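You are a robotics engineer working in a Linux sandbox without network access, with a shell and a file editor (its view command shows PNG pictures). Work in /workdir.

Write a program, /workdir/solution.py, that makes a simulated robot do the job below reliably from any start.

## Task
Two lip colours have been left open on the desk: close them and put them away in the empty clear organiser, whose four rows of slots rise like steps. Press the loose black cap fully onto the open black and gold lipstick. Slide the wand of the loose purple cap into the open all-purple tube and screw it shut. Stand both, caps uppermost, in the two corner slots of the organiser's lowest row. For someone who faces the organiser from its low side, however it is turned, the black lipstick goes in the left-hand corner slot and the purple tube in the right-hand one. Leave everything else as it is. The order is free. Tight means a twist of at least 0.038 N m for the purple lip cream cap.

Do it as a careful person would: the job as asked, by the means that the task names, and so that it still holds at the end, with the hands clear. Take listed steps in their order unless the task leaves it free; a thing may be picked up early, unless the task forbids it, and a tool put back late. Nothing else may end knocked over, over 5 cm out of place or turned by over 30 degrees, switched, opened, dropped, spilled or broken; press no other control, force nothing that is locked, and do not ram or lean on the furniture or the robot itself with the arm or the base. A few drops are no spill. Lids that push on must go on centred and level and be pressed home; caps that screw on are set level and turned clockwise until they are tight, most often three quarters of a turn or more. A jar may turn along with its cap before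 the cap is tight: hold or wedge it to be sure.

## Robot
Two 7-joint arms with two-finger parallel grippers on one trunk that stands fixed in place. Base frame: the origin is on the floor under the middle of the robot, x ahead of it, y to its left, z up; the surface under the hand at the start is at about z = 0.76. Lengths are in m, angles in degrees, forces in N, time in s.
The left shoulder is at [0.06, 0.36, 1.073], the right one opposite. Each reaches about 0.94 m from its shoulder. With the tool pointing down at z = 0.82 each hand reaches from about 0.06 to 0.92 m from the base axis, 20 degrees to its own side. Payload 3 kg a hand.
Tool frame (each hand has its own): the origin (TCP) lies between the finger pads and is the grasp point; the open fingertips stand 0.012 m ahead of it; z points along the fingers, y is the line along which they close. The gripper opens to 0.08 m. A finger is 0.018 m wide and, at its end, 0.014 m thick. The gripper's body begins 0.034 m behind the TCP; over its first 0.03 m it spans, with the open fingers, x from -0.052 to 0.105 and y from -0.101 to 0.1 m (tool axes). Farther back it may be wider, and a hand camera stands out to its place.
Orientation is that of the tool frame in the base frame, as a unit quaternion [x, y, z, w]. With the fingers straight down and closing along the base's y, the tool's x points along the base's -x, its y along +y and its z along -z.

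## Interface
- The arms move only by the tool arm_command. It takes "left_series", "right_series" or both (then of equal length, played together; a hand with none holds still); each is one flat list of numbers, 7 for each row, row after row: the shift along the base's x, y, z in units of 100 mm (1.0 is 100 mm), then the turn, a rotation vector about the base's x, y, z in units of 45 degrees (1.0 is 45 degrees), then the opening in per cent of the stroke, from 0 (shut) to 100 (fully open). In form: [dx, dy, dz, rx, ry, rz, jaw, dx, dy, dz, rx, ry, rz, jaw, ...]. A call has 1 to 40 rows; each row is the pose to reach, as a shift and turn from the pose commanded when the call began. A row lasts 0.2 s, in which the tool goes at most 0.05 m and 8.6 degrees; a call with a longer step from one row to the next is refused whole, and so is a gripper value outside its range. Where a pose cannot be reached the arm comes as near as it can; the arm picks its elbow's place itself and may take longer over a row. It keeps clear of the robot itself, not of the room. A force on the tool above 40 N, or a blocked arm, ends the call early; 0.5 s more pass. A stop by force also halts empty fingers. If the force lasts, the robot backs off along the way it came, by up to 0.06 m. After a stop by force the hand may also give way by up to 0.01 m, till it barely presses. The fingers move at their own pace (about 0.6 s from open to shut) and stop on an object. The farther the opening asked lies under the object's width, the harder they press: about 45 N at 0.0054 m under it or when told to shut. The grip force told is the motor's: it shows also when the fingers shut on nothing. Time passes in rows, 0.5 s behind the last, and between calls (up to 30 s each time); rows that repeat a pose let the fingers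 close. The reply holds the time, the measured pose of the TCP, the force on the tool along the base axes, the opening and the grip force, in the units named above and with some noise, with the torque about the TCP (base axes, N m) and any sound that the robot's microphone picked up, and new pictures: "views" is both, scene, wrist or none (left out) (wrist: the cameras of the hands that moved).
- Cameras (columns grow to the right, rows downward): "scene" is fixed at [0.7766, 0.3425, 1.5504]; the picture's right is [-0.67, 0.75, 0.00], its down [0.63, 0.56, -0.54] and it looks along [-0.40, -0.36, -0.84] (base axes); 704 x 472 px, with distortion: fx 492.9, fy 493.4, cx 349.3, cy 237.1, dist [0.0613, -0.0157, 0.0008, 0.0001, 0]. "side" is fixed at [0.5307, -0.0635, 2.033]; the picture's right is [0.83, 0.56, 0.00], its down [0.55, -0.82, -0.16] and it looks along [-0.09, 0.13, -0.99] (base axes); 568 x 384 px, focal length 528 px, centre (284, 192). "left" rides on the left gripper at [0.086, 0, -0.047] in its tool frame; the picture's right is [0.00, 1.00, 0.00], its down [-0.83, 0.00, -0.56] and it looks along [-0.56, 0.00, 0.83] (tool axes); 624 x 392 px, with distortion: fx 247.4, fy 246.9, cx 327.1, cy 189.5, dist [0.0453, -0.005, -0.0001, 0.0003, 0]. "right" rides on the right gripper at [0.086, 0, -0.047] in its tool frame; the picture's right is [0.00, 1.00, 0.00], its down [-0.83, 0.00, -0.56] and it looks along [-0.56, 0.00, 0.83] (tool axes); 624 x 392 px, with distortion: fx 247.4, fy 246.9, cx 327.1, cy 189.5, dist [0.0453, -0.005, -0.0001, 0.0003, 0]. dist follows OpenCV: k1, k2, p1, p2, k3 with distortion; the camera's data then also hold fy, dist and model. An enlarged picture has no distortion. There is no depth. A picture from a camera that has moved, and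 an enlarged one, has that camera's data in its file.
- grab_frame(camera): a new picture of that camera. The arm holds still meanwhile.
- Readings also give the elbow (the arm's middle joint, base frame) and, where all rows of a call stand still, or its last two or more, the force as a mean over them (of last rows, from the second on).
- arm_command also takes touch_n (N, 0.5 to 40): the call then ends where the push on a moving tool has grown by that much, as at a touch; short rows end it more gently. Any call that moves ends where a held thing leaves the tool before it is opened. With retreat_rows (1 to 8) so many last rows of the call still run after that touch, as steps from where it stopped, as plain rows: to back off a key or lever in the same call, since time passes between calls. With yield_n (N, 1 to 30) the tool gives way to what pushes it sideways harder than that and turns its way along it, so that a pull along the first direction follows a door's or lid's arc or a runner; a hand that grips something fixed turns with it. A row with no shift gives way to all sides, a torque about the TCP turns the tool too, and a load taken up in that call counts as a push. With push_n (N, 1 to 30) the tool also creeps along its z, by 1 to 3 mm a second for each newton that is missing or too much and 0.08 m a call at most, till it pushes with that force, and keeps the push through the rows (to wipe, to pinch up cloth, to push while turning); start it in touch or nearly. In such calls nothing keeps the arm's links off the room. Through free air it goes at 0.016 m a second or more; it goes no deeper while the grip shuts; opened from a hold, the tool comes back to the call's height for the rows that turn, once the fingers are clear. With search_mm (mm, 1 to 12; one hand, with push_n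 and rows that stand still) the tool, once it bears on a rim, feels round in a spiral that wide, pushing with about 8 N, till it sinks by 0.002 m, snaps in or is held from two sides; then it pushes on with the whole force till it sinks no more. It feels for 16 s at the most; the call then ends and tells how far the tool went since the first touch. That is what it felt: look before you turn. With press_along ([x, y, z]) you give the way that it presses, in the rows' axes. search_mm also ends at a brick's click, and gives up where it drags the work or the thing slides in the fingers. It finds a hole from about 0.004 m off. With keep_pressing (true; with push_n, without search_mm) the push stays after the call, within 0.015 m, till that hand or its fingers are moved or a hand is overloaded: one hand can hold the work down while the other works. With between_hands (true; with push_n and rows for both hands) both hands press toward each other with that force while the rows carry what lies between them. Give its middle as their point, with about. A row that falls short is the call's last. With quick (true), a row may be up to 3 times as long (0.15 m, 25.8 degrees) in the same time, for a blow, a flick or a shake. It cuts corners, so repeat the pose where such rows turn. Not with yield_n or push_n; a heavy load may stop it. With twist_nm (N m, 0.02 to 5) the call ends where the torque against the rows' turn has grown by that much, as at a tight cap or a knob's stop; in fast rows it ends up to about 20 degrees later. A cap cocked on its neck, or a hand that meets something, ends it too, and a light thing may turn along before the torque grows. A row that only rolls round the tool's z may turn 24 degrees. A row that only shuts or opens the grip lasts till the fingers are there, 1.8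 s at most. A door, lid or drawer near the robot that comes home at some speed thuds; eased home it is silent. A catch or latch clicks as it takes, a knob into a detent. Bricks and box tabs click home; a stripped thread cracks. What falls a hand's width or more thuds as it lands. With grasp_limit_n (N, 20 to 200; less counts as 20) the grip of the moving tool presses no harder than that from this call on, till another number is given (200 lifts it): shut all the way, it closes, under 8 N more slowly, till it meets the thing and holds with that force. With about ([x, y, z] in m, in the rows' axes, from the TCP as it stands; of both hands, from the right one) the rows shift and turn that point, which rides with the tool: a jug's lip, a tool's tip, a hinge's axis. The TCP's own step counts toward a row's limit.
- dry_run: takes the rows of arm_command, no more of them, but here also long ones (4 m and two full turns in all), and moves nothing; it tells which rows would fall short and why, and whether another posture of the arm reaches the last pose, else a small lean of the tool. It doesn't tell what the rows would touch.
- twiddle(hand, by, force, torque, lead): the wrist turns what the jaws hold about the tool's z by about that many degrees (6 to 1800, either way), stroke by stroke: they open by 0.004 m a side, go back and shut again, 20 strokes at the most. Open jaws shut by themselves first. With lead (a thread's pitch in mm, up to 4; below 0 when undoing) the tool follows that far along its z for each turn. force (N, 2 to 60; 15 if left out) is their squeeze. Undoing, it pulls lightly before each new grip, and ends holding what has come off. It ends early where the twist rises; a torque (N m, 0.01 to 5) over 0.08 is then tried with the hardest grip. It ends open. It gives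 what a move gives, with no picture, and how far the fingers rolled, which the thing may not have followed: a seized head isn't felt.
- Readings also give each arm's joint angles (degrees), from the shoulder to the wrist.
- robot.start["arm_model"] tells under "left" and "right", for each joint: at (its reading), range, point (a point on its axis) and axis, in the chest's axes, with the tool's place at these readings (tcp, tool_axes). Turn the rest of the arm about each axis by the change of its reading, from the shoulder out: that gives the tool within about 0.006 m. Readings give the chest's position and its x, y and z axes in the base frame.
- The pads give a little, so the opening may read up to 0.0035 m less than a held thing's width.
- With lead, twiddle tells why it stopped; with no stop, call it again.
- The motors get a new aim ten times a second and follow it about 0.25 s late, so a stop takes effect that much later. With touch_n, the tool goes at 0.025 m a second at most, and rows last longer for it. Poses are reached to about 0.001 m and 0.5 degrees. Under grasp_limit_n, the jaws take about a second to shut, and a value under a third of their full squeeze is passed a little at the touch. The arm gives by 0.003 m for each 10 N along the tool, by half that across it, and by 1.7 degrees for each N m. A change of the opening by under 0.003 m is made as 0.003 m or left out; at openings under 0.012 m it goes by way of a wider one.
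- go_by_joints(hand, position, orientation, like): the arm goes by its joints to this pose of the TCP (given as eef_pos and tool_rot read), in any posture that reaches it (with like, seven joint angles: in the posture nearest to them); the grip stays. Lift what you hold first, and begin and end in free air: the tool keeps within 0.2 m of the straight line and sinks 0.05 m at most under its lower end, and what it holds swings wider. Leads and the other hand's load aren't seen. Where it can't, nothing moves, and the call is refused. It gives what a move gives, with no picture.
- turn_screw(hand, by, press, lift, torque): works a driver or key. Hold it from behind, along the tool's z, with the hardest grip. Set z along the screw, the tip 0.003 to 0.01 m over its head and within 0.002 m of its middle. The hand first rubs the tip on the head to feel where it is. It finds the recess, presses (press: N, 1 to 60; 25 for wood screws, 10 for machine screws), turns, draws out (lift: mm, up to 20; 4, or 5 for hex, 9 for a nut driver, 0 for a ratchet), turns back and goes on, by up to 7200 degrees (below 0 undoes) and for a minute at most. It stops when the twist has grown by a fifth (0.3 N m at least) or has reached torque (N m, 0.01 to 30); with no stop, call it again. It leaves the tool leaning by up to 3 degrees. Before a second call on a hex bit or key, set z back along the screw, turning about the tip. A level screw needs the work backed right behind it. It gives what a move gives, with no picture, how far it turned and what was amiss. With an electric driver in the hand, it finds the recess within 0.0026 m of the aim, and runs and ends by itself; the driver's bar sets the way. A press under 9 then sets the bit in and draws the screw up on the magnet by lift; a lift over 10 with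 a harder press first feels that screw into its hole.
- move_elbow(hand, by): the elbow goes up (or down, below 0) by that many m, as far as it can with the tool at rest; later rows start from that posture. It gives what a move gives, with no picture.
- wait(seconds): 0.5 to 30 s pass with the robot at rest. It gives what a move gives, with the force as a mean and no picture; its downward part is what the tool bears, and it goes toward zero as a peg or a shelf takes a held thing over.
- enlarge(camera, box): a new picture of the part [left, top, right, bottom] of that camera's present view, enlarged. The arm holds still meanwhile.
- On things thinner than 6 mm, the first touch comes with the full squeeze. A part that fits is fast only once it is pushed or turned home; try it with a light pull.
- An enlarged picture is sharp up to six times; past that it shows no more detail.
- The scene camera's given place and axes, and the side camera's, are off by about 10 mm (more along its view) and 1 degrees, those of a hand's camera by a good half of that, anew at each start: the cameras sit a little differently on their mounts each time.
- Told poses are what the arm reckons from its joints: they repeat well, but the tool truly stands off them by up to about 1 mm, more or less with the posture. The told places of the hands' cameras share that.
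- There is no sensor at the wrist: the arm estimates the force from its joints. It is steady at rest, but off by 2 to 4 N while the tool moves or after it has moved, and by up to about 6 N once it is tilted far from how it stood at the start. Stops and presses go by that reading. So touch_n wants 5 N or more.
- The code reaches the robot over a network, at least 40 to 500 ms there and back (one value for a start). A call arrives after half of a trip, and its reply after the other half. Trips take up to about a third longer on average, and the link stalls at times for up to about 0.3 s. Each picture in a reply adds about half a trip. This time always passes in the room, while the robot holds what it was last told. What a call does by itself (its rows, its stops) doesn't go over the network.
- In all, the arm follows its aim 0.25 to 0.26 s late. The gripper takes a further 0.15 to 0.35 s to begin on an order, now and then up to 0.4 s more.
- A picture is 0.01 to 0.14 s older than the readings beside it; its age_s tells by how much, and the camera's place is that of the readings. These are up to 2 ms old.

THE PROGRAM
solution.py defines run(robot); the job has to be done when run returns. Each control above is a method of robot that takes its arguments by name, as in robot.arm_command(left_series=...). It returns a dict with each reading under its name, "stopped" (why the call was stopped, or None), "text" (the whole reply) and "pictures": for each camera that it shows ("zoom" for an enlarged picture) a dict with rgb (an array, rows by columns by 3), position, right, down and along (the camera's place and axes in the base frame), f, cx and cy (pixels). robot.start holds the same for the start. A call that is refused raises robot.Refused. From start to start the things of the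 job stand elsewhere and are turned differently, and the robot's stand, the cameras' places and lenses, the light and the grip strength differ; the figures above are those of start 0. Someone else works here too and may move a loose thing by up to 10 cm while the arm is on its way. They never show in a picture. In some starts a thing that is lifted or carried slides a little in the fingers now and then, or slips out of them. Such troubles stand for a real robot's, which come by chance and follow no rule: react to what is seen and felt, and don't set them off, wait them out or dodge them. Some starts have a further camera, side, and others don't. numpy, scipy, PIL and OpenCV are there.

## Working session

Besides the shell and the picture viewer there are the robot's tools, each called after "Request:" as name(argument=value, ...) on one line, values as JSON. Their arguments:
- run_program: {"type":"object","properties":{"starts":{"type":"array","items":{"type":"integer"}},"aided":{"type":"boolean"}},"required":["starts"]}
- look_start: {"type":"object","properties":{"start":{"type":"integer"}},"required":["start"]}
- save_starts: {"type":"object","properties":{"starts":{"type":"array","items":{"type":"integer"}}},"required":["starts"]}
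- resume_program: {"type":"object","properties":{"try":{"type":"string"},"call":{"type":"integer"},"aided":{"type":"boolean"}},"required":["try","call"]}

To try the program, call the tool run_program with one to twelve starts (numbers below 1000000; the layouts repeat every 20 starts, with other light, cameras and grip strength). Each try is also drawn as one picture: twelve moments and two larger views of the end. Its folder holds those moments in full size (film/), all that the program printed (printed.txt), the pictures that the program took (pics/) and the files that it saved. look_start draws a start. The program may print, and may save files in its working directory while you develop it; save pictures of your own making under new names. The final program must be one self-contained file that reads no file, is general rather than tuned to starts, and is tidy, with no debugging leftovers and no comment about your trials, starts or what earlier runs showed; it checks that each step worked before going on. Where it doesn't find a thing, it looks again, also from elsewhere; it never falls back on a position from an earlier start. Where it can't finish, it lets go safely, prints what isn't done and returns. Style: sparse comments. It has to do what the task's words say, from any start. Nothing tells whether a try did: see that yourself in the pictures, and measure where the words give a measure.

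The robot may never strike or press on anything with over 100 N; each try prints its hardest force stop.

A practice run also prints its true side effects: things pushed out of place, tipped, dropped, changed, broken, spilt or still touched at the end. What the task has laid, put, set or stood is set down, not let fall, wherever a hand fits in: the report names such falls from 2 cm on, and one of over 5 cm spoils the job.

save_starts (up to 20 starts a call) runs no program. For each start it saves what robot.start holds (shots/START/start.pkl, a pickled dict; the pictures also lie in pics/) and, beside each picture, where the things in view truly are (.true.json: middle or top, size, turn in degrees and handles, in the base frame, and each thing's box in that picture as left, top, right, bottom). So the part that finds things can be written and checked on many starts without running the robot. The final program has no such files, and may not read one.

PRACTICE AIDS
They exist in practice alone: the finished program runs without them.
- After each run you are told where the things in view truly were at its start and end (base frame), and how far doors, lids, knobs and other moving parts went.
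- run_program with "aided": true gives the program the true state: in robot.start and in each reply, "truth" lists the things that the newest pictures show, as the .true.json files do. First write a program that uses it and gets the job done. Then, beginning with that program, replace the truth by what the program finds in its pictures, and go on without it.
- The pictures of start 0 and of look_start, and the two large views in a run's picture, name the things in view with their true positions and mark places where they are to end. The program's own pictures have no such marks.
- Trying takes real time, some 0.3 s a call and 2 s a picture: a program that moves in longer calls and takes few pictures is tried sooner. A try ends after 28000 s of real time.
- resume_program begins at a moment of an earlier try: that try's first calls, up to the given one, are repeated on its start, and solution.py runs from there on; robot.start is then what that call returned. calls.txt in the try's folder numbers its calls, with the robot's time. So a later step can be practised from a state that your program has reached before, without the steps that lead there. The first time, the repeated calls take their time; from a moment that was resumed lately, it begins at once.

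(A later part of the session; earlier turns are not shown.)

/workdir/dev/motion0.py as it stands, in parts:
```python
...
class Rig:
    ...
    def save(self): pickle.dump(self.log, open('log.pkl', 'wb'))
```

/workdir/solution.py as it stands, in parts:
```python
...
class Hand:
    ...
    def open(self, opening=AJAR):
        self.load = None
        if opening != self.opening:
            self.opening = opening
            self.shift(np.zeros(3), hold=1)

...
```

View /workdir/pics/last_035.png

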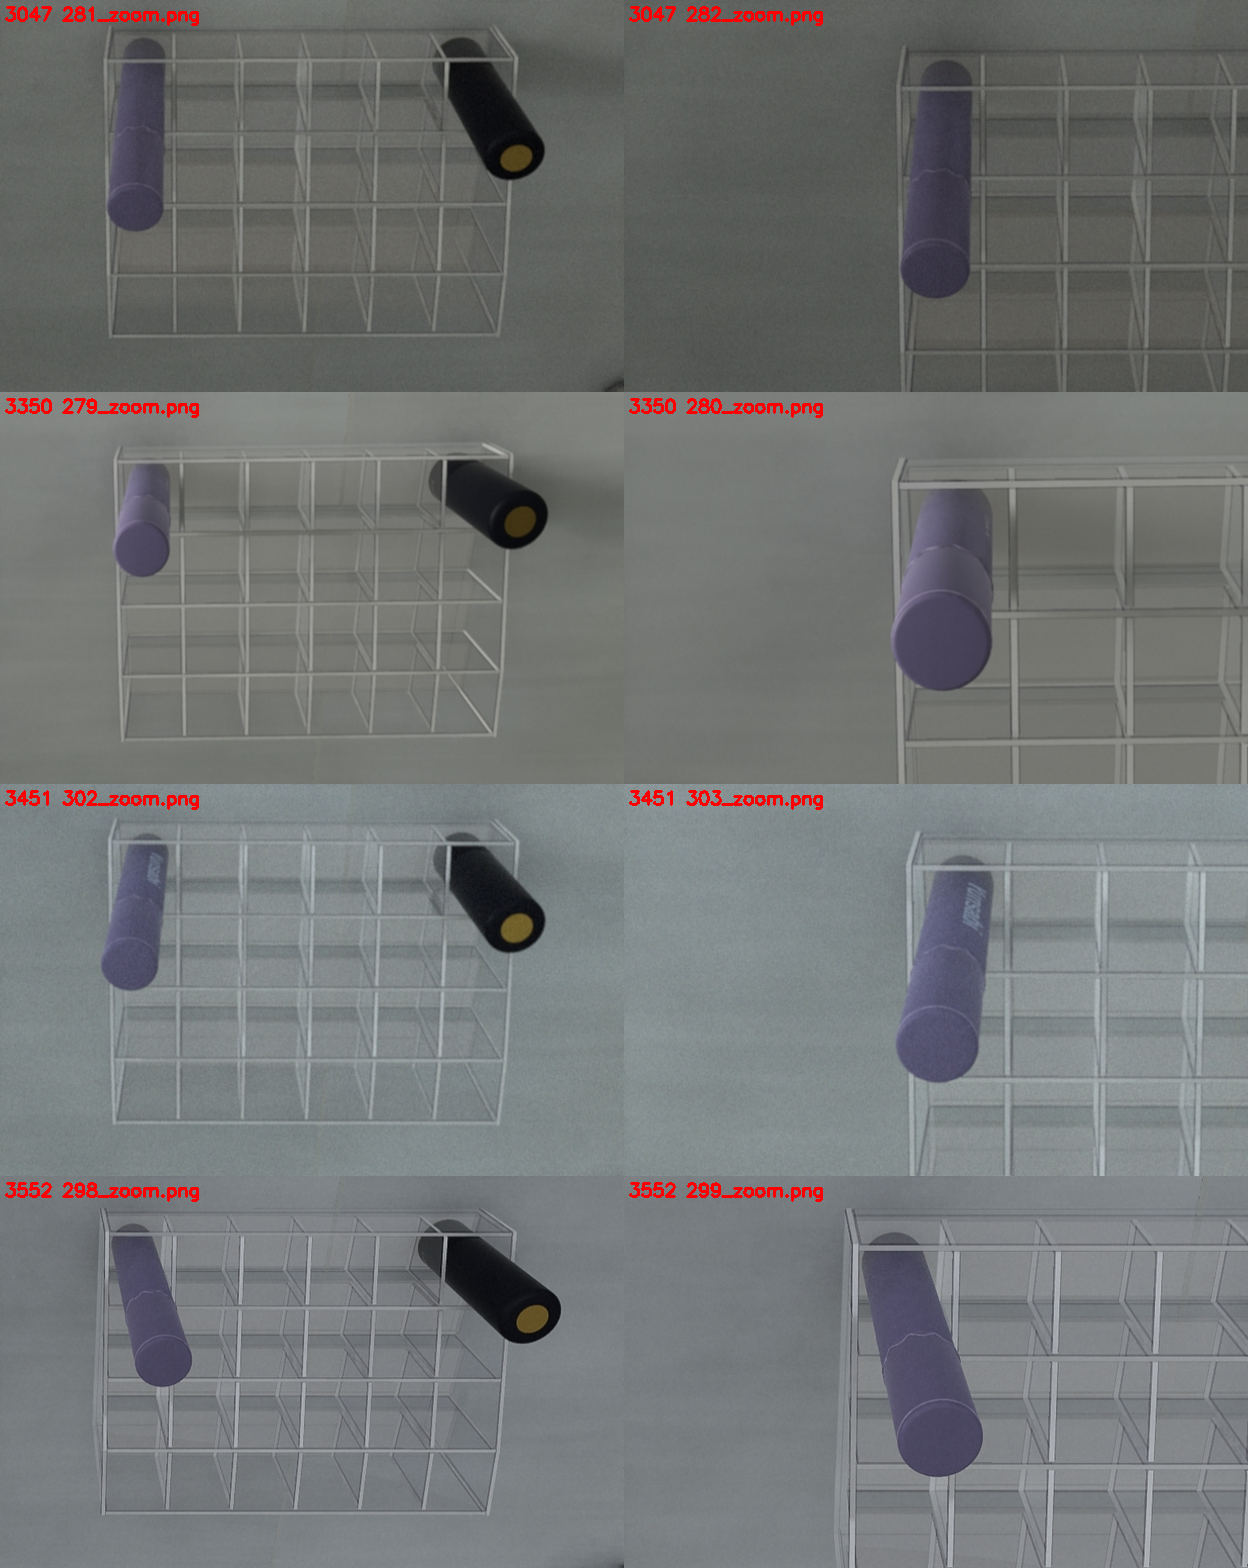

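Request:
run_program(starts=[4057,4158,4259,4360,4461,4562,4663,4764,4865,4966])

```text
start 4057: the program ran to its end; ended at 305 s after 253 calls; force stops 0; side effects: none; picture: runs/036_start4057/film.png
truly, at the start (base frame, m): black lipstick middle [0.457, 0.202, 0.773], turned 82.0 degrees; front row first slot top [0.653, 0.042, 0.763], turned -90.0 degrees; purple lip cream middle [0.487, -0.12, 0.768], turned -90.0 degrees; front row sixth slot top [0.652, -0.083, 0.763], turned -90.0 degrees; purple lip cream cap middle [0.457, -0.22, 0.768], turned -90.0 degrees; black lipstick cap middle [0.5, 0.18, 0.784], turned -90.0 degrees; black lipstick sleeve middle [0.457, 0.202, 0.8], turned to -0.0 degrees (shut 0.0, open 360.0); black lipstick bullet middle [0.457, 0.202, 0.799], slid to -0.0 (shut 0.0, open 0.011); highlighter middle [0.7, 0.226, 0.767], turned 87.0 degrees; highlighter middle [0.706, 0.2, 0.767], turned 82.0 degrees; highlighter middle [0.695, 0.252, 0.767], turned 92.0 degrees; sponge middle [0.62, 0.37, 0.773]; pink-cap lip gloss cap middle [0.734, -0.34, 0.767], turned 86.0 degrees; pink highlighter cap middle [0.746, 0.223, 0.767], turned 87.0 degrees; clear lipstick organiser middle [0.69, -0.02, 0.791], turned -90.0 degrees; green highlighter cap middle [0.74, 0.253, 0.767], turned 92.0 degrees
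truly, at the end (base frame, m): black lipstick middle [0.652, 0.042, 0.776], turned 83.0 degrees; front row first slot top [0.652, 0.042, 0.763], turned -90.0 degrees; purple lip cream middle [0.652, -0.082, 0.8], turned 54.0 degrees; front row sixth slot top [0.652, -0.083, 0.763], turned -90.0 degrees; sponge middle [0.62, 0.37, 0.773]; highlighter middle [0.695, 0.252, 0.767], turned 92.0 degrees; pink-cap lip gloss cap middle [0.734, -0.34, 0.767], turned 86.0 degrees; flower-cap lip gloss cap middle [0.7, -0.427, 0.767], turned 15.0 degrees; highlighter middle [0.7, 0.226, 0.767], turned 87.0 degrees; frosted-cap lip tint cap middle [0.753, -0.358, 0.769], turned 86.0 degrees; short pink black-cap lip gloss cap middle [0.747, -0.323, 0.768], turned 83.0 degrees; pale pink lemon-print lip gloss cap middle [0.691, -0.486, 0.769], turned 76.0 degrees; highlighter middle [0.706, 0.2, 0.767], turned 82.0 degrees; flower-cap lip gloss middle [0.706, -0.449, 0.767], turned 15.0 degrees; coral and pink lip tint middle [0.72, -0.435, 0.768], turned -161.0 degrees; purple lip cream cap middle [0.652, -0.082, 0.821], turned 10.0 degrees
truly, parts that move: black lipstick sleeve turns from 0 (shut) to 360 (open) degrees: -0 at the start, -0 to -0 on the way, -0 at the end; black lipstick bullet slides from 0 (shut) to 11 (open) mm: -0 at the start, -0 to -0 on the way, -0 at the end; white earphone case lid turns from 0 (shut) to 115 (open) degrees: -0 at the start, -0 to -0 on the way, -0 at the end
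Both are closed and stand in their slots.

start 4158: the program ran to its end; ended at 327 s after 249 calls; force stops 0; side effects: none; picture: runs/036_start4158/film.png
truly, at the start (base frame, m): black lipstick middle [0.429, 0.051, 0.773], turned -176.0 degrees; front row first slot top [0.653, 0.042, 0.763], turned -90.0 degrees; purple lip cream middle [0.487, -0.12, 0.768], turned -90.0 degrees; front row sixth slot top [0.652, -0.083, 0.763], turned -90.0 degrees; black lipstick cap middle [0.5, 0.18, 0.784], turned -90.0 degrees; black lipstick sleeve middle [0.429, 0.051, 0.8], turned to -0.0 degrees (shut 0.0, open 360.0); black lipstick bullet middle [0.429, 0.051, 0.799], slid to -0.0 (shut 0.0, open 0.011); highlighter middle [0.695, 0.252, 0.767], turned 92.0 degrees; highlighter middle [0.7, 0.226, 0.767], turned 87.0 degrees; highlighter middle [0.706, 0.2, 0.767], turned 82.0 degrees; sponge middle [0.62, 0.37, 0.773]; green highlighter cap middle [0.74, 0.253, 0.767], turned 92.0 degrees; pink highlighter cap middle [0.746, 0.223, 0.767], turned 87.0 degrees; yellow highlighter cap middle [0.751, 0.193, 0.767], turned 82.0 degrees; pink-cap lip gloss cap middle [0.734, -0.34, 0.767], turned 86.0 degrees; crusted cream lip oil cap middle [0.759, -0.265, 0.768], turned 81.0 degrees
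truly, at the end (base frame, m): black lipstick middle [0.652, 0.041, 0.776], turned -176.0 degrees; front row first slot top [0.653, 0.042, 0.763], turned -90.0 degrees; purple lip cream middle [0.651, -0.082, 0.8], turned 55.0 degrees; front row sixth slot top [0.652, -0.083, 0.763], turned -90.0 degrees; sponge middle [0.62, 0.37, 0.773]; highlighter middle [0.695, 0.252, 0.767], turned 92.0 degrees; pink-cap lip gloss cap middle [0.734, -0.34, 0.767], turned 86.0 degrees; flower-cap lip gloss cap middle [0.7, -0.427, 0.767], turned 15.0 degrees; highlighter middle [0.7, 0.226, 0.767], turned 87.0 degrees; frosted-cap lip tint cap middle [0.753, -0.358, 0.769], turned 86.0 degrees; short pink black-cap lip gloss cap middle [0.747, -0.323, 0.768], turned 83.0 degrees; pale pink lemon-print lip gloss cap middle [0.691, -0.486, 0.769], turned 76.0 degrees; highlighter middle [0.706, 0.2, 0.767], turned 82.0 degrees; flower-cap lip gloss middle [0.706, -0.449, 0.767], turned 15.0 degrees; coral and pink lip tint middle [0.72, -0.435, 0.768], turned -161.0 degrees; purple lip cream cap middle [0.651, -0.082, 0.821], turned 3.0 degrees
truly, parts that move: black lipstick sleeve turns from 0 (shut) to 360 (open) degrees: -0 at the start, -0 to -0 on the way, -0 at the end; black lipstick bullet slides from 0 (shut) to 11 (open) mm: -0 at the start, -0 to -0 on the way, -0 at the end; white earphone case lid turns from 0 (shut) to 115 (open) degrees: -0 at the start, -0 to -0 on the way, -0 at the end
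Both are closed and stand in their slots.

start 4259: the program ran to its end; ended at 321 s after 259 calls; force stops 0; side effects: none; picture: runs/036_start4259/film.png
truly, at the start (base frame, m): black lipstick middle [0.553, 0.279, 0.773], turned 37.0 degrees; front row first slot top [0.653, 0.092, 0.763], turned -90.0 degrees; purple lip cream middle [0.487, -0.07, 0.768], turned -90.0 degrees; front row sixth slot top [0.652, -0.033, 0.763], turned -90.0 degrees; black lipstick cap middle [0.5, 0.23, 0.784], turned -90.0 degrees; black lipstick sleeve middle [0.553, 0.279, 0.8], turned to -0.0 degrees (shut 0.0, open 360.0); black lipstick bullet middle [0.553, 0.279, 0.799], slid to -0.0 (shut 0.0, open 0.011); purple lip cream cap middle [0.457, -0.17, 0.768], turned -90.0 degrees; highlighter middle [0.7, 0.276, 0.767], turned 87.0 degrees; highlighter middle [0.695, 0.302, 0.767], turned 92.0 degrees; highlighter middle [0.706, 0.25, 0.767], turned 82.0 degrees; pink-cap lip gloss cap middle [0.734, -0.29, 0.767], turned 86.0 degrees; sponge middle [0.62, 0.42, 0.773]; short pink black-cap lip gloss cap middle [0.747, -0.273, 0.768], turned 83.0 degrees; crusted white lip tint cap middle [0.761, -0.234, 0.766], turned 82.0 degrees; crusted cream lip oil cap middle [0.759, -0.215, 0.768], turned 81.0 degrees
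truly, at the end (base frame, m): black lipstick middle [0.653, 0.092, 0.776], turned 37.0 degrees; front row first slot top [0.653, 0.092, 0.763], turned -90.0 degrees; purple lip cream middle [0.652, -0.034, 0.8], turned 51.0 degrees; front row sixth slot top [0.652, -0.033, 0.763], turned -90.0 degrees; sponge middle [0.62, 0.42, 0.773]; highlighter middle [0.695, 0.302, 0.767], turned 92.0 degrees; flower-cap lip gloss cap middle [0.7, -0.377, 0.767], turned 15.0 degrees; highlighter middle [0.7, 0.276, 0.767], turned 87.0 degrees; pale pink lemon-print lip gloss cap middle [0.691, -0.436, 0.769], turned 76.0 degrees; pink-cap lip gloss cap middle [0.734, -0.29, 0.767], turned 86.0 degrees; highlighter middle [0.706, 0.25, 0.767], turned 82.0 degrees; flower-cap lip gloss middle [0.706, -0.399, 0.767], turned 15.0 degrees; coral and pink lip tint middle [0.72, -0.385, 0.768], turned -161.0 degrees; frosted-cap lip tint cap middle [0.753, -0.308, 0.769], turned 86.0 degrees; pale pink lemon-print lip gloss middle [0.711, -0.441, 0.769], turned 76.0 degrees; short pink black-cap lip gloss cap middle [0.747, -0.273, 0.768], turned 83.0 degrees
truly, parts that move: black lipstick sleeve turns from 0 (shut) to 360 (open) degrees: -0 at the start, -0 to -0 on the way, -0 at the end; black lipstick bullet slides from 0 (shut) to 11 (open) mm: -0 at the start, -0 to -0 on the way, -0 at the end; white earphone case lid turns from 0 (shut) to 115 (open) degrees: -0 at the start, -0 to -0 on the way, -0 at the end
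Both are closed and stand in their slots.

start 4360: the program ran to its end; ended at 324 s after 260 calls; force stops 0; side effects: none; picture: runs/036_start4360/film.png
truly, at the start (base frame, m): black lipstick middle [0.602, 0.287, 0.773], turned 72.0 degrees; front row first slot top [0.653, 0.092, 0.763], turned -90.0 degrees; purple lip cream middle [0.487, -0.07, 0.768], turned -90.0 degrees; front row sixth slot top [0.652, -0.033, 0.763], turned -90.0 degrees; black lipstick sleeve middle [0.602, 0.287, 0.8], turned to -0.0 degrees (shut 0.0, open 360.0); black lipstick bullet middle [0.602, 0.287, 0.799], slid to -0.0 (shut 0.0, open 0.011); purple lip cream cap middle [0.457, -0.17, 0.768], turned -90.0 degrees; sponge middle [0.62, 0.42, 0.773]; black lipstick cap middle [0.5, 0.23, 0.784], turned -90.0 degrees; highlighter middle [0.695, 0.302, 0.767], turned 92.0 degrees; highlighter middle [0.7, 0.276, 0.767], turned 87.0 degrees; highlighter middle [0.706, 0.25, 0.767], turned 82.0 degrees; green highlighter cap middle [0.74, 0.303, 0.767], turned 92.0 degrees; pink highlighter cap middle [0.746, 0.273, 0.767], turned 87.0 degrees; yellow highlighter cap middle [0.751, 0.243, 0.767], turned 82.0 degrees; crusted cream lip oil cap middle [0.759, -0.215, 0.768], turned 81.0 degrees
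truly, at the end (base frame, m): black lipstick middle [0.653, 0.092, 0.776], turned 71.0 degrees; front row first slot top [0.653, 0.092, 0.763], turned -90.0 degrees; purple lip cream middle [0.651, -0.032, 0.8], turned 58.0 degrees; front row sixth slot top [0.652, -0.033, 0.763], turned -90.0 degrees; sponge middle [0.62, 0.42, 0.773]; highlighter middle [0.695, 0.302, 0.767], turned 92.0 degrees; flower-cap lip gloss cap middle [0.7, -0.377, 0.767], turned 15.0 degrees; highlighter middle [0.7, 0.276, 0.767], turned 87.0 degrees; pale pink lemon-print lip gloss cap middle [0.691, -0.436, 0.769], turned 76.0 degrees; pink-cap lip gloss cap middle [0.734, -0.29, 0.767], turned 86.0 degrees; highlighter middle [0.706, 0.25, 0.767], turned 82.0 degrees; flower-cap lip gloss middle [0.706, -0.399, 0.767], turned 15.0 degrees; coral and pink lip tint middle [0.72, -0.385, 0.768], turned -161.0 degrees; frosted-cap lip tint cap middle [0.753, -0.308, 0.769], turned 86.0 degrees; pale pink lemon-print lip gloss middle [0.711, -0.441, 0.769], turned 76.0 degrees; short pink black-cap lip gloss cap middle [0.747, -0.273, 0.768], turned 83.0 degrees
truly, parts that move: black lipstick sleeve turns from 0 (shut) to 360 (open) degrees: -0 at the start, -0 to -0 on the way, -0 at the end; black lipstick bullet slides from 0 (shut) to 11 (open) mm: -0 at the start, -0 to -0 on the way, -0 at the end; white earphone case lid turns from 0 (shut) to 115 (open) degrees: -0 at the start, -0 to -0 on the way, -0 at the end
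Both are closed and stand in their slots.

start 4461: the program ran to its end; ended at 340 s after 249 calls; force stops 0; side effects: none; picture: runs/036_start4461/film.png
truly, at the start (base frame, m): black lipstick middle [0.548, 0.164, 0.773], turned -66.0 degrees; front row first slot top [0.603, 0.042, 0.763], turned -90.0 degrees; purple lip cream middle [0.437, -0.12, 0.768], turned -90.0 degrees; front row sixth slot top [0.602, -0.083, 0.763], turned -90.0 degrees; pink-cap lip gloss cap middle [0.684, -0.34, 0.767], turned 86.0 degrees; short pink black-cap lip gloss cap middle [0.697, -0.323, 0.768], turned 83.0 degrees; frosted-cap lip tint cap middle [0.703, -0.358, 0.769], turned 86.0 degrees; long red black-cap lip gloss cap middle [0.715, -0.308, 0.768], turned 83.0 degrees; crusted white lip tint cap middle [0.711, -0.284, 0.766], turned 82.0 degrees; flower-cap lip gloss cap middle [0.65, -0.427, 0.767], turned 15.0 degrees; crusted cream lip oil cap middle [0.709, -0.265, 0.768], turned 81.0 degrees; pink-cap lip gloss middle [0.712, -0.342, 0.767], turned 86.0 degrees; short pink black-cap lip gloss middle [0.722, -0.326, 0.768], turned 83.0 degrees; frosted-cap lip tint middle [0.726, -0.36, 0.769], turned 86.0 degrees; coral and pink lip tint middle [0.67, -0.435, 0.768], turned -161.0 degrees; long red black-cap lip gloss middle [0.74, -0.311, 0.768], turned 83.0 degrees
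truly, at the end (base frame, m): black lipstick middle [0.603, 0.043, 0.776], turned -67.0 degrees; front row first slot top [0.603, 0.042, 0.763], turned -90.0 degrees; purple lip cream middle [0.602, -0.083, 0.8], turned 46.0 degrees; front row sixth slot top [0.602, -0.083, 0.763], turned -90.0 degrees; sponge middle [0.57, 0.37, 0.773]; pink-cap lip gloss cap middle [0.684, -0.34, 0.767], turned 86.0 degrees; highlighter middle [0.645, 0.252, 0.767], turned 92.0 degrees; flower-cap lip gloss cap middle [0.65, -0.427, 0.767], turned 15.0 degrees; frosted-cap lip tint cap middle [0.703, -0.358, 0.769], turned 86.0 degrees; highlighter middle [0.65, 0.226, 0.767], turned 87.0 degrees; short pink black-cap lip gloss cap middle [0.697, -0.323, 0.768], turned 83.0 degrees; long red black-cap lip gloss cap middle [0.715, -0.308, 0.768], turned 83.0 degrees; coral and pink lip tint middle [0.67, -0.435, 0.768], turned -161.0 degrees; pale pink lemon-print lip gloss cap middle [0.641, -0.486, 0.769], turned 76.0 degrees; flower-cap lip gloss middle [0.656, -0.449, 0.767], turned 15.0 degrees; highlighter middle [0.656, 0.2, 0.767], turned 82.0 degrees
truly, parts that move: black lipstick sleeve turns from 0 (shut) to 360 (open) degrees: -0 at the start, -0 to -0 on the way, -0 at the end; black lipstick bullet slides from 0 (shut) to 11 (open) mm: -0 at the start, -0 to -0 on the way, -0 at the end; white earphone case lid turns from 0 (shut) to 115 (open) degrees: -0 at the start, -0 to -0 on the way, -0 at the end
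Both are closed and stand in their slots.

start 4562: the program ran to its end; ended at 369 s after 278 calls; force stops 0; side effects: none; picture: runs/036_start4562/film.png
truly, at the start (base frame, m): black lipstick middle [0.613, 0.146, 0.773], turned 16.0 degrees; front row first slot top [0.703, 0.143, 0.763], turned -90.0 degrees; purple lip cream middle [0.537, -0.02, 0.768], turned -90.0 degrees; front row sixth slot top [0.703, 0.018, 0.763], turned -90.0 degrees; black lipstick cap middle [0.55, 0.28, 0.784], turned -90.0 degrees; purple lip cream cap middle [0.507, -0.12, 0.768], turned -90.0 degrees; pink-cap lip gloss cap middle [0.784, -0.24, 0.767], turned 86.0 degrees; short pink black-cap lip gloss cap middle [0.798, -0.222, 0.768], turned 83.0 degrees; crusted white lip tint cap middle [0.811, -0.184, 0.766], turned 82.0 degrees; crusted cream lip oil cap middle [0.809, -0.165, 0.768], turned 81.0 degrees; frosted-cap lip tint cap middle [0.803, -0.258, 0.769], turned 86.0 degrees; long red black-cap lip gloss cap middle [0.815, -0.208, 0.768], turned 83.0 degrees; black lipstick sleeve middle [0.613, 0.146, 0.8], turned to -0.0 degrees (shut 0.0, open 360.0); black lipstick bullet middle [0.613, 0.146, 0.799], slid to -0.0 (shut 0.0, open 0.011); flower-cap lip gloss cap middle [0.75, -0.327, 0.767], turned 16.0 degrees; pink-cap lip gloss middle [0.812, -0.242, 0.767], turned 86.0 degrees
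truly, at the end (base frame, m): black lipstick middle [0.703, 0.143, 0.776], turned 15.0 degrees; front row first slot top [0.703, 0.142, 0.763], turned -90.0 degrees; purple lip cream middle [0.702, 0.018, 0.8], turned 45.0 degrees; front row sixth slot top [0.703, 0.017, 0.763], turned -90.0 degrees; sponge middle [0.67, 0.47, 0.773]; highlighter middle [0.744, 0.352, 0.767], turned 92.0 degrees; pale pink lemon-print lip gloss cap middle [0.741, -0.386, 0.769], turned 76.0 degrees; highlighter middle [0.75, 0.326, 0.767], turned 87.0 degrees; flower-cap lip gloss cap middle [0.75, -0.327, 0.767], turned 16.0 degrees; highlighter middle [0.756, 0.3, 0.767], turned 82.0 degrees; black lipstick cap middle [0.703, 0.143, 0.808], turned -90.0 degrees; black lipstick sleeve middle [0.703, 0.143, 0.803], turned to -0.0 degrees (shut 0.0, open 360.0); flower-cap lip gloss middle [0.756, -0.348, 0.767], turned 16.0 degrees; coral and pink lip tint middle [0.77, -0.335, 0.768], turned -161.0 degrees; pale pink lemon-print lip gloss middle [0.761, -0.391, 0.769], turned 76.0 degrees; pink-cap lip gloss cap middle [0.784, -0.24, 0.767], turned 86.0 degrees
truly, parts that move: black lipstick sleeve turns from 0 (shut) to 360 (open) degrees: -0 at the start, -0 to -0 on the way, -0 at the end; black lipstick bullet slides from 0 (shut) to 11 (open) mm: -0 at the start, -0 to -0 on the way, -0 at the end; white earphone case lid turns from 0 (shut) to 115 (open) degrees: -0 at the start, -0 to -0 on the way, -0 at the end
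Both are closed and stand in their slots.

start 4663: the program ran to its end; ended at 319 s after 258 calls; force stops 0; side effects: none; picture: runs/036_start4663/film.png
truly, at the start (base frame, m): black lipstick middle [0.664, 0.184, 0.773], turned 132.0 degrees; front row first slot top [0.703, 0.092, 0.763], turned -90.0 degrees; purple lip cream middle [0.537, -0.07, 0.768], turned -90.0 degrees; front row sixth slot top [0.702, -0.033, 0.763], turned -90.0 degrees; purple lip cream cap middle [0.507, -0.17, 0.768], turned -90.0 degrees; black lipstick cap middle [0.55, 0.23, 0.784], turned -90.0 degrees; black lipstick sleeve middle [0.664, 0.184, 0.8], turned to -0.0 degrees (shut 0.0, open 360.0); black lipstick bullet middle [0.664, 0.184, 0.799], slid to -0.0 (shut 0.0, open 0.011); clear lipstick organiser middle [0.74, 0.03, 0.791], turned -90.0 degrees; highlighter middle [0.756, 0.25, 0.767], turned 82.0 degrees; highlighter middle [0.75, 0.276, 0.767], turned 87.0 degrees; highlighter middle [0.745, 0.302, 0.767], turned 92.0 degrees; pink-cap lip gloss cap middle [0.784, -0.29, 0.767], turned 86.0 degrees; crusted cream lip oil cap middle [0.809, -0.215, 0.768], turned 81.0 degrees; crusted white lip tint cap middle [0.811, -0.234, 0.766], turned 82.0 degrees; sponge middle [0.67, 0.42, 0.773]
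truly, at the end (base frame, m): black lipstick middle [0.703, 0.092, 0.776], turned 132.0 degrees; front row first slot top [0.703, 0.092, 0.763], turned -90.0 degrees; purple lip cream middle [0.702, -0.032, 0.8], turned 44.0 degrees; front row sixth slot top [0.703, -0.033, 0.763], turned -90.0 degrees; sponge middle [0.67, 0.42, 0.773]; highlighter middle [0.745, 0.302, 0.767], turned 92.0 degrees; flower-cap lip gloss cap middle [0.75, -0.377, 0.767], turned 15.0 degrees; highlighter middle [0.75, 0.276, 0.767], turned 87.0 degrees; pale pink lemon-print lip gloss cap middle [0.741, -0.436, 0.769], turned 76.0 degrees; pink-cap lip gloss cap middle [0.784, -0.29, 0.767], turned 86.0 degrees; highlighter middle [0.756, 0.25, 0.767], turned 82.0 degrees; flower-cap lip gloss middle [0.756, -0.399, 0.767], turned 15.0 degrees; coral and pink lip tint middle [0.77, -0.385, 0.768], turned -161.0 degrees; frosted-cap lip tint cap middle [0.803, -0.308, 0.769], turned 86.0 degrees; pale pink lemon-print lip gloss middle [0.761, -0.441, 0.769], turned 76.0 degrees; short pink black-cap lip gloss cap middle [0.797, -0.273, 0.768], turned 83.0 degrees
truly, parts that move: black lipstick sleeve turns from 0 (shut) to 360 (open) degrees: -0 at the start, -0 to -0 on the way, -0 at the end; black lipstick bullet slides from 0 (shut) to 11 (open) mm: -0 at the start, -0 to -0 on the way, -0 at the end; white earphone case lid turns from 0 (shut) to 115 (open) degrees: -0 at the start, -0 to -0 on the way, -0 at the end
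Both are closed and stand in their slots.

start 4764: the program ran to its end; ended at 350 s after 278 calls; force stops 0; side effects: none; picture: runs/036_start4764/film.png
truly, at the start (base frame, m): black lipstick middle [0.593, 0.252, 0.773], turned 131.0 degrees; front row first slot top [0.703, 0.092, 0.763], turned -90.0 degrees; purple lip cream middle [0.537, -0.07, 0.768], turned -90.0 degrees; front row sixth slot top [0.702, -0.033, 0.763], turned -90.0 degrees; black lipstick sleeve middle [0.593, 0.252, 0.8], turned to -0.0 degrees (shut 0.0, open 360.0); black lipstick cap middle [0.55, 0.23, 0.784], turned -90.0 degrees; black lipstick bullet middle [0.593, 0.252, 0.799], slid to -0.0 (shut 0.0, open 0.011); purple lip cream cap middle [0.507, -0.17, 0.768], turned -90.0 degrees; highlighter middle [0.756, 0.25, 0.767], turned 82.0 degrees; highlighter middle [0.75, 0.276, 0.767], turned 87.0 degrees; highlighter middle [0.745, 0.302, 0.767], turned 92.0 degrees; sponge middle [0.67, 0.42, 0.773]; clear lipstick organiser middle [0.74, 0.03, 0.791], turned -90.0 degrees; pink-cap lip gloss cap middle [0.784, -0.29, 0.767], turned 86.0 degrees; yellow highlighter cap middle [0.801, 0.243, 0.767], turned 82.0 degrees; flower-cap lip gloss cap middle [0.75, -0.377, 0.767], turned 15.0 degrees
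truly, at the end (base frame, m): black lipstick middle [0.702, 0.092, 0.776], turned 130.0 degrees; front row first slot top [0.703, 0.092, 0.763], turned -90.0 degrees; purple lip cream middle [0.702, -0.033, 0.8], turned 44.0 degrees; front row sixth slot top [0.703, -0.033, 0.763], turned -90.0 degrees; sponge middle [0.67, 0.42, 0.773]; highlighter middle [0.745, 0.302, 0.767], turned 92.0 degrees; flower-cap lip gloss cap middle [0.75, -0.377, 0.767], turned 15.0 degrees; highlighter middle [0.75, 0.276, 0.767], turned 87.0 degrees; pale pink lemon-print lip gloss cap middle [0.741, -0.436, 0.769], turned 76.0 degrees; pink-cap lip gloss cap middle [0.784, -0.29, 0.767], turned 86.0 degrees; highlighter middle [0.756, 0.25, 0.767], turned 82.0 degrees; flower-cap lip gloss middle [0.756, -0.399, 0.767], turned 15.0 degrees; coral and pink lip tint middle [0.77, -0.385, 0.768], turned -161.0 degrees; frosted-cap lip tint cap middle [0.803, -0.308, 0.769], turned 86.0 degrees; pale pink lemon-print lip gloss middle [0.761, -0.441, 0.769], turned 76.0 degrees; short pink black-cap lip gloss cap middle [0.797, -0.273, 0.768], turned 83.0 degrees
truly, parts that move: black lipstick sleeve turns from 0 (shut) to 360 (open) degrees: -0 at the start, -0 to -0 on the way, -0 at the end; black lipstick bullet slides from 0 (shut) to 11 (open) mm: -0 at the start, -0 to -0 on the way, -0 at the end; white earphone case lid turns from 0 (shut) to 115 (open) degrees: -0 at the start, -0 to -0 on the way, -0 at the end
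Both are closed and stand in their slots.

start 4865: the program ran to its end; ended at 427 s after 264 calls; force stops 0; side effects: none; picture: runs/036_start4865/film.png
truly, at the start (base frame, m): black lipstick middle [0.404, 0.213, 0.773], turned 80.0 degrees; front row first slot top [0.653, 0.142, 0.763], turned -90.0 degrees; purple lip cream middle [0.487, -0.02, 0.768], turned -90.0 degrees; front row sixth slot top [0.653, 0.017, 0.763], turned -90.0 degrees; crusted cream lip oil cap middle [0.759, -0.165, 0.768], turned 81.0 degrees; crusted white lip tint cap middle [0.761, -0.184, 0.766], turned 82.0 degrees; pink-cap lip gloss cap middle [0.734, -0.24, 0.767], turned 86.0 degrees; short pink black-cap lip gloss cap middle [0.748, -0.223, 0.768], turned 83.0 degrees; long red black-cap lip gloss cap middle [0.765, -0.208, 0.768], turned 83.0 degrees; frosted-cap lip tint cap middle [0.753, -0.258, 0.769], turned 86.0 degrees; black lipstick cap middle [0.5, 0.28, 0.784], turned -90.0 degrees; crusted cream lip oil middle [0.783, -0.169, 0.768], turned 81.0 degrees; short pink black-cap lip gloss middle [0.772, -0.226, 0.768], turned 83.0 degrees; crusted white lip tint middle [0.786, -0.188, 0.766], turned 82.0 degrees; pink-cap lip gloss middle [0.762, -0.242, 0.767], turned 86.0 degrees; long red black-cap lip gloss middle [0.79, -0.211, 0.768], turned 83.0 degrees
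truly, at the end (base frame, m): black lipstick middle [0.653, 0.143, 0.776], turned 79.0 degrees; front row first slot top [0.653, 0.142, 0.763], turned -90.0 degrees; purple lip cream middle [0.65, 0.018, 0.8], turned 52.0 degrees; front row sixth slot top [0.653, 0.017, 0.763], turned -90.0 degrees; sponge middle [0.62, 0.47, 0.773]; highlighter middle [0.695, 0.352, 0.767], turned 92.0 degrees; pale pink lemon-print lip gloss cap middle [0.691, -0.386, 0.769], turned 76.0 degrees; highlighter middle [0.7, 0.326, 0.767], turned 87.0 degrees; flower-cap lip gloss cap middle [0.7, -0.327, 0.767], turned 15.0 degrees; highlighter middle [0.706, 0.3, 0.767], turned 82.0 degrees; flower-cap lip gloss middle [0.706, -0.349, 0.767], turned 15.0 degrees; black lipstick cap middle [0.653, 0.143, 0.808], turned -90.0 degrees; coral and pink lip tint middle [0.72, -0.335, 0.768], turned -161.0 degrees; black lipstick sleeve middle [0.653, 0.143, 0.803], turned to -0.0 degrees (shut 0.0, open 360.0); black lipstick bullet middle [0.653, 0.143, 0.802], slid to -0.0 (shut 0.0, open 0.011); pale pink lemon-print lip gloss middle [0.711, -0.391, 0.769], turned 76.0 degrees
truly, parts that move: black lipstick sleeve turns from 0 (shut) to 360 (open) degrees: -0 at the start, -0 to -0 on the way, -0 at the end; black lipstick bullet slides from 0 (shut) to 11 (open) mm: -0 at the start, -0 to -0 on the way, -0 at the end; white earphone case lid turns from 0 (shut) to 115 (open) degrees: -0 at the start, -0 to -0 on the way, -0 at the end
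Both are closed and stand in their slots.

start 4966: the program ran to its end; ended at 343 s after 249 calls; force stops 0; side effects: none; picture: runs/036_start4966/film.png
truly, at the start (base frame, m): black lipstick middle [0.349, 0.114, 0.773], turned -45.0 degrees; front row first slot top [0.603, 0.092, 0.763], turned -90.0 degrees; purple lip cream middle [0.437, -0.07, 0.768], turned -90.0 degrees; front row sixth slot top [0.602, -0.033, 0.763], turned -90.0 degrees; highlighter middle [0.656, 0.25, 0.767], turned 82.0 degrees; highlighter middle [0.65, 0.276, 0.767], turned 87.0 degrees; black lipstick cap middle [0.45, 0.23, 0.784], turned -90.0 degrees; highlighter middle [0.645, 0.302, 0.767], turned 92.0 degrees; yellow highlighter cap middle [0.701, 0.243, 0.767], turned 82.0 degrees; pink highlighter cap middle [0.696, 0.273, 0.767], turned 87.0 degrees; green highlighter cap middle [0.69, 0.303, 0.767], turned 92.0 degrees; clear lipstick organiser middle [0.64, 0.03, 0.791], turned -90.0 degrees; crusted cream lip oil cap middle [0.709, -0.215, 0.768], turned 81.0 degrees; crusted white lip tint cap middle [0.711, -0.234, 0.766], turned 82.0 degrees; sponge middle [0.57, 0.42, 0.773]; purple lip cream cap middle [0.407, -0.17, 0.768], turned -90.0 degrees
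truly, at the end (base frame, m): black lipstick middle [0.603, 0.093, 0.776], turned -45.0 degrees; front row first slot top [0.603, 0.092, 0.763], turned -90.0 degrees; purple lip cream middle [0.602, -0.032, 0.8], turned 43.0 degrees; front row sixth slot top [0.602, -0.033, 0.763], turned -90.0 degrees; sponge middle [0.57, 0.42, 0.773]; highlighter middle [0.645, 0.302, 0.767], turned 92.0 degrees; flower-cap lip gloss cap middle [0.65, -0.377, 0.767], turned 15.0 degrees; highlighter middle [0.65, 0.276, 0.767], turned 87.0 degrees; pink-cap lip gloss cap middle [0.684, -0.29, 0.767], turned 86.0 degrees; pale pink lemon-print lip gloss cap middle [0.641, -0.436, 0.769], turned 76.0 degrees; highlighter middle [0.656, 0.25, 0.767], turned 82.0 degrees; flower-cap lip gloss middle [0.656, -0.399, 0.767], turned 15.0 degrees; frosted-cap lip tint cap middle [0.703, -0.308, 0.769], turned 86.0 degrees; coral and pink lip tint middle [0.67, -0.385, 0.768], turned -161.0 degrees; short pink black-cap lip gloss cap middle [0.697, -0.273, 0.768], turned 83.0 degrees; green highlighter cap middle [0.69, 0.303, 0.767], turned 92.0 degrees
truly, parts that move: black lipstick sleeve turns from 0 (shut) to 360 (open) degrees: -0 at the start, -0 to -0 on the way, -0 at the end; black lipstick bullet slides from 0 (shut) to 11 (open) mm: -0 at the start, -0 to -0 on the way, -0 at the end; white earphone case lid turns from 0 (shut) to 115 (open) degrees: -0 at the start, -0 to -0 on the way, -0 at the end
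Both are closed and stand in their slots.
```

```bash
cd /workdir && cat > dev/lastp2.py <<'EOF'
import sys, glob, numpy as np, cv2
from PIL import Image
run = sys.argv[1]
tiles = []
for d in sorted(glob.glob(f'runs/{run}_start*')):
    f = sorted(glob.glob(d + '/pics/*.png'))[-2]
    t = cv2.resize(np.array(Image.open(f).convert('RGB')), (520, 327), interpolation=cv2.INTER_AREA).astype(float)
    t = np.clip(t * 170 / np.percentile(t, 80), 0, 255).astype(np.uint8)
    cv2.putText(t, d.split('start')[1], (4, 20), 0, 0.6, (255, 0, 0), 2)
    tiles.append(t)
while len(tiles) % 3: tiles.append(np.zeros_like(tiles[0]))
Image.fromarray(np.vstack([np.hstack(tiles[i:i + 3]) for i in range(0, len(tiles), 3)])).save(f'pics/last_{run}.png')
EOF
python3 dev/lastp2.py 036; md5sum solution.py runs/036_start*/solution.py runs/035_start*/solution.py | cut -c1-32 | sort | uniq -c; grep -n "twiddle" -B12 -A22 solution.py | sed -n 1,110p; grep -n "open(\|import \|#" solution.py
```

```text
     21 960bb79cd1c888ffa14ef8e8622b1449
1276-        left.creep(*aligned(left, body.at(product.seat + 0.01), body.a))
1277-        self.press(product, body)
1278-        left.keep(Thing(product.whole, left.held.at(-product.seat), left.held.a))
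1279-        if right.load:
1280-            right.open()
1281-            right.back_off(0.05)
1282-
1283-    def screw(self, product, approach):
1284-        """Turn the cap until the twist stops it at once, then see that no gap is left."""
1285-        self.embrace(np.cross(STAGE_OUT, STAGE_AXIS), look=approach)
1286-        stops = 0
1287-        for _ in range(7):
1288:            text = self.call('twiddle', hand='left', by=360, force=20, torque=0.08, lead=2)['text']
1289-            rolled = re.search(r'fingers rolled: *(-?[\d.]+)', text)
1290-            stops = stops + 1 if 'twist' in text and rolled and abs(float(rolled[1])) < 15 else 0
1291-            if stops == 2:
1292-                break
1293-        self.left.opening = self.left.gap
1294-        self.left.open()
1295-        self.left.back_off(0.04)
1296-        whole = self.right.held
1297-        cap = Thing(product.cap, whole.at(product.seat), whole.a, whole.n)
1298-        body = Thing(product.body, whole.p, whole.a, whole.n)
1299-        cap.give = 0.0015
1300-        cap, body = self.measure([cap, body], cap.p)
1301-        if stops < 2 or (cap.p - body.p) @ body.a > product.seat + 0.0015:
1302-            raise Setback(f'the {product.cap.name} did not come tight')
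1303-        self.closed.add(product)
1304-
1305-    def slot(self, product):
1306-        organiser = self.known[ORGANISER]
1307-        aside = np.cross(UP, organiser.a) * 2.5 * SLOT_PITCH * product.corner
1308-        return organiser.at(-1.5 * SLOT_PITCH) + aside + UP * SLOT_FLOOR
1309-
1310-    def in_slot(self, product):
6:import re
7:from collections import namedtuple
8:from contextlib import contextmanager, suppress
9:from copy import copy
11:import cv2
12:import numpy as np
13:from scipy.linalg import block_diag
14:from scipy.spatial.transform import Rotation
29:# ---------------------------------------------------------------- geometry
75:# ---------------------------------------------------------------- shapes
106:        # Each side and end counts the same within a colour, and each colour the same within the shape.
112:        # A top face may lie in a hand's shadow.
191:# corner: +1 is the left of someone facing the low side; seat: height of the cap's rim when shut.
259:# ---------------------------------------------------------------- vision
547:# ---------------------------------------------------------------- robot
698:    def open(self, opening=AJAR):
796:            self.open(opening)
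809:        self.open(WIDE)
849:# ---------------------------------------------------------------- the job
851:# Where the right hand presents things to the left: the point it grips, the thing's axis, and its own side of it.
856:# Places to look from: side, position and lean.
915:    # ---- seeing
931:                hand.open(WIDE)
1020:            # Most of the walls would also fit one slot farther on.
1058:    # ---- handling
1074:        hand.open()
1114:        hand.open()
1130:                hand.open(0.0)
1179:            left.open()
1192:        self.right.open()
1205:        # Only a gold disc tells the black cap's top from its open end.
1268:            left.open()
1272:        # From a smaller gap, the dark inside of the sleeve would merge with the cap's outline.
1280:            right.open()
1294:        self.left.open()
1341:        left.open()
1345:    # ---- the whole job
1388:                    hand.open(max(hand.opening, AJAR))
```

View /workdir/pics/last_036.png

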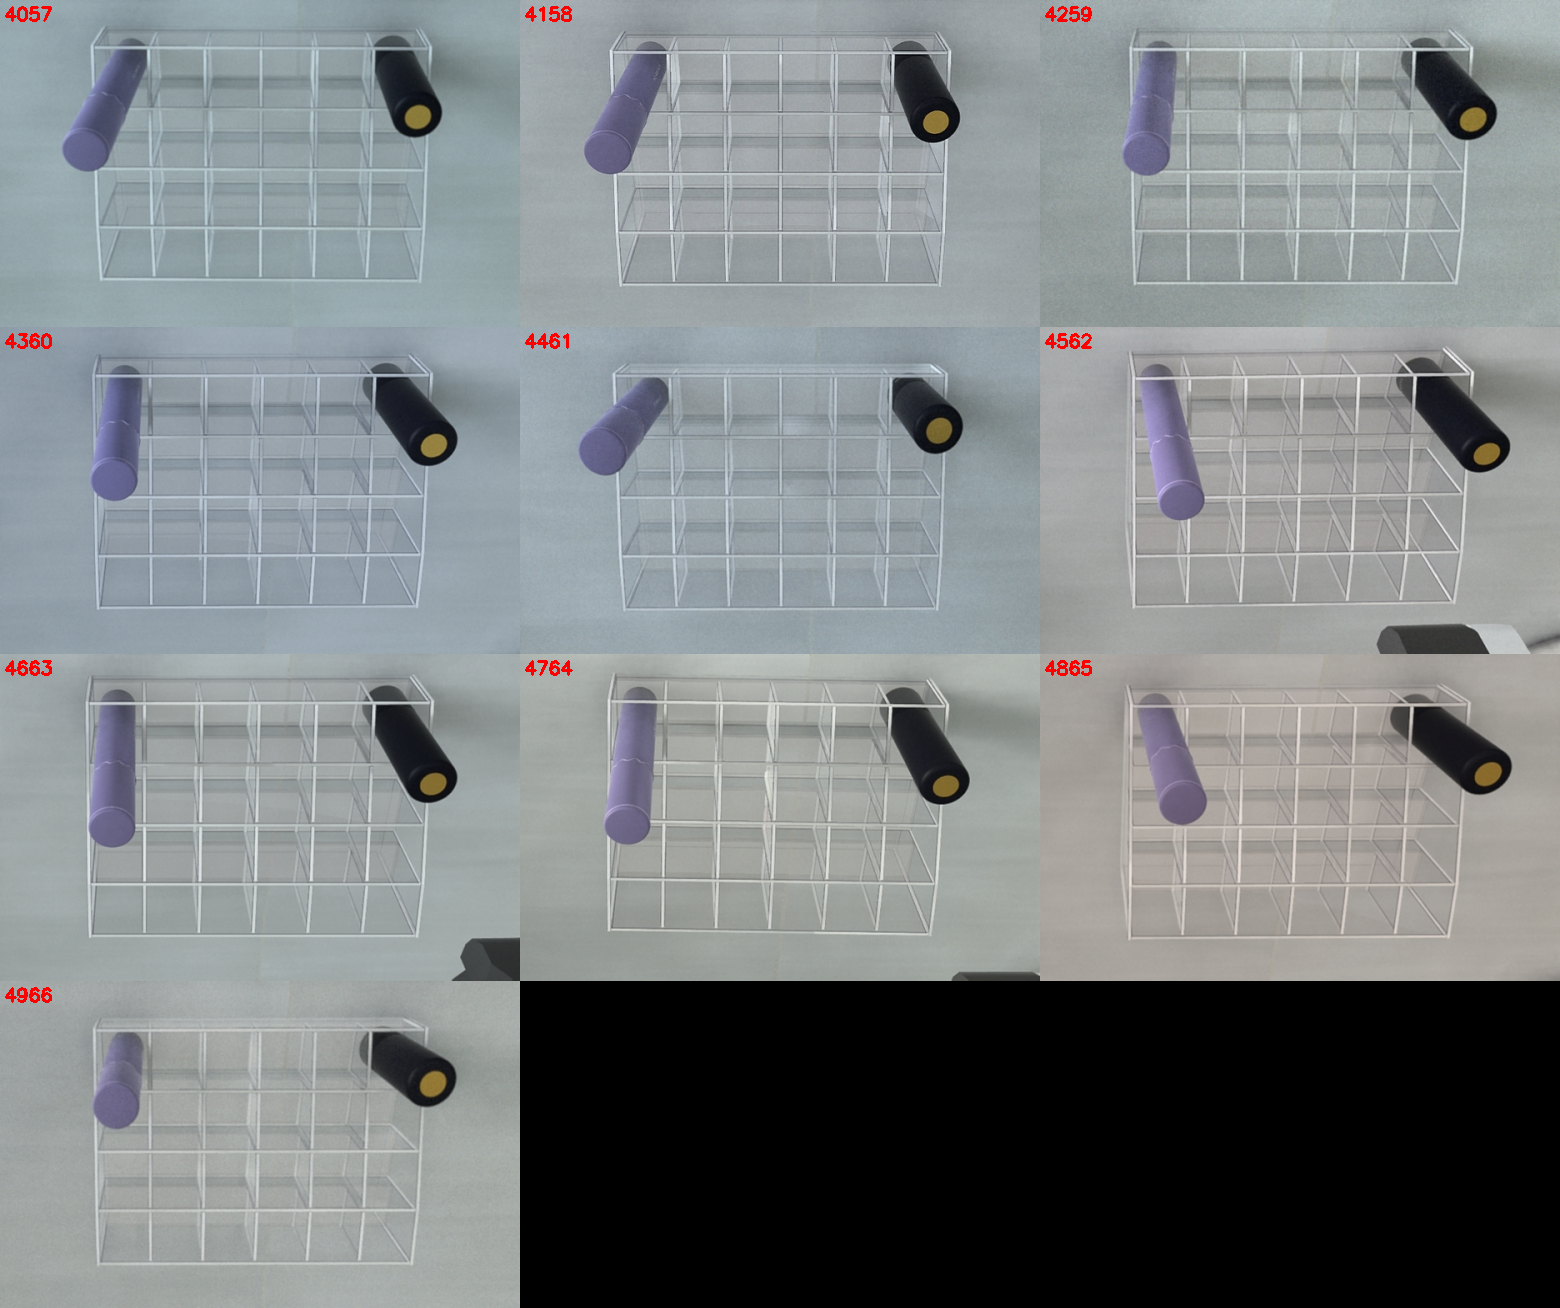

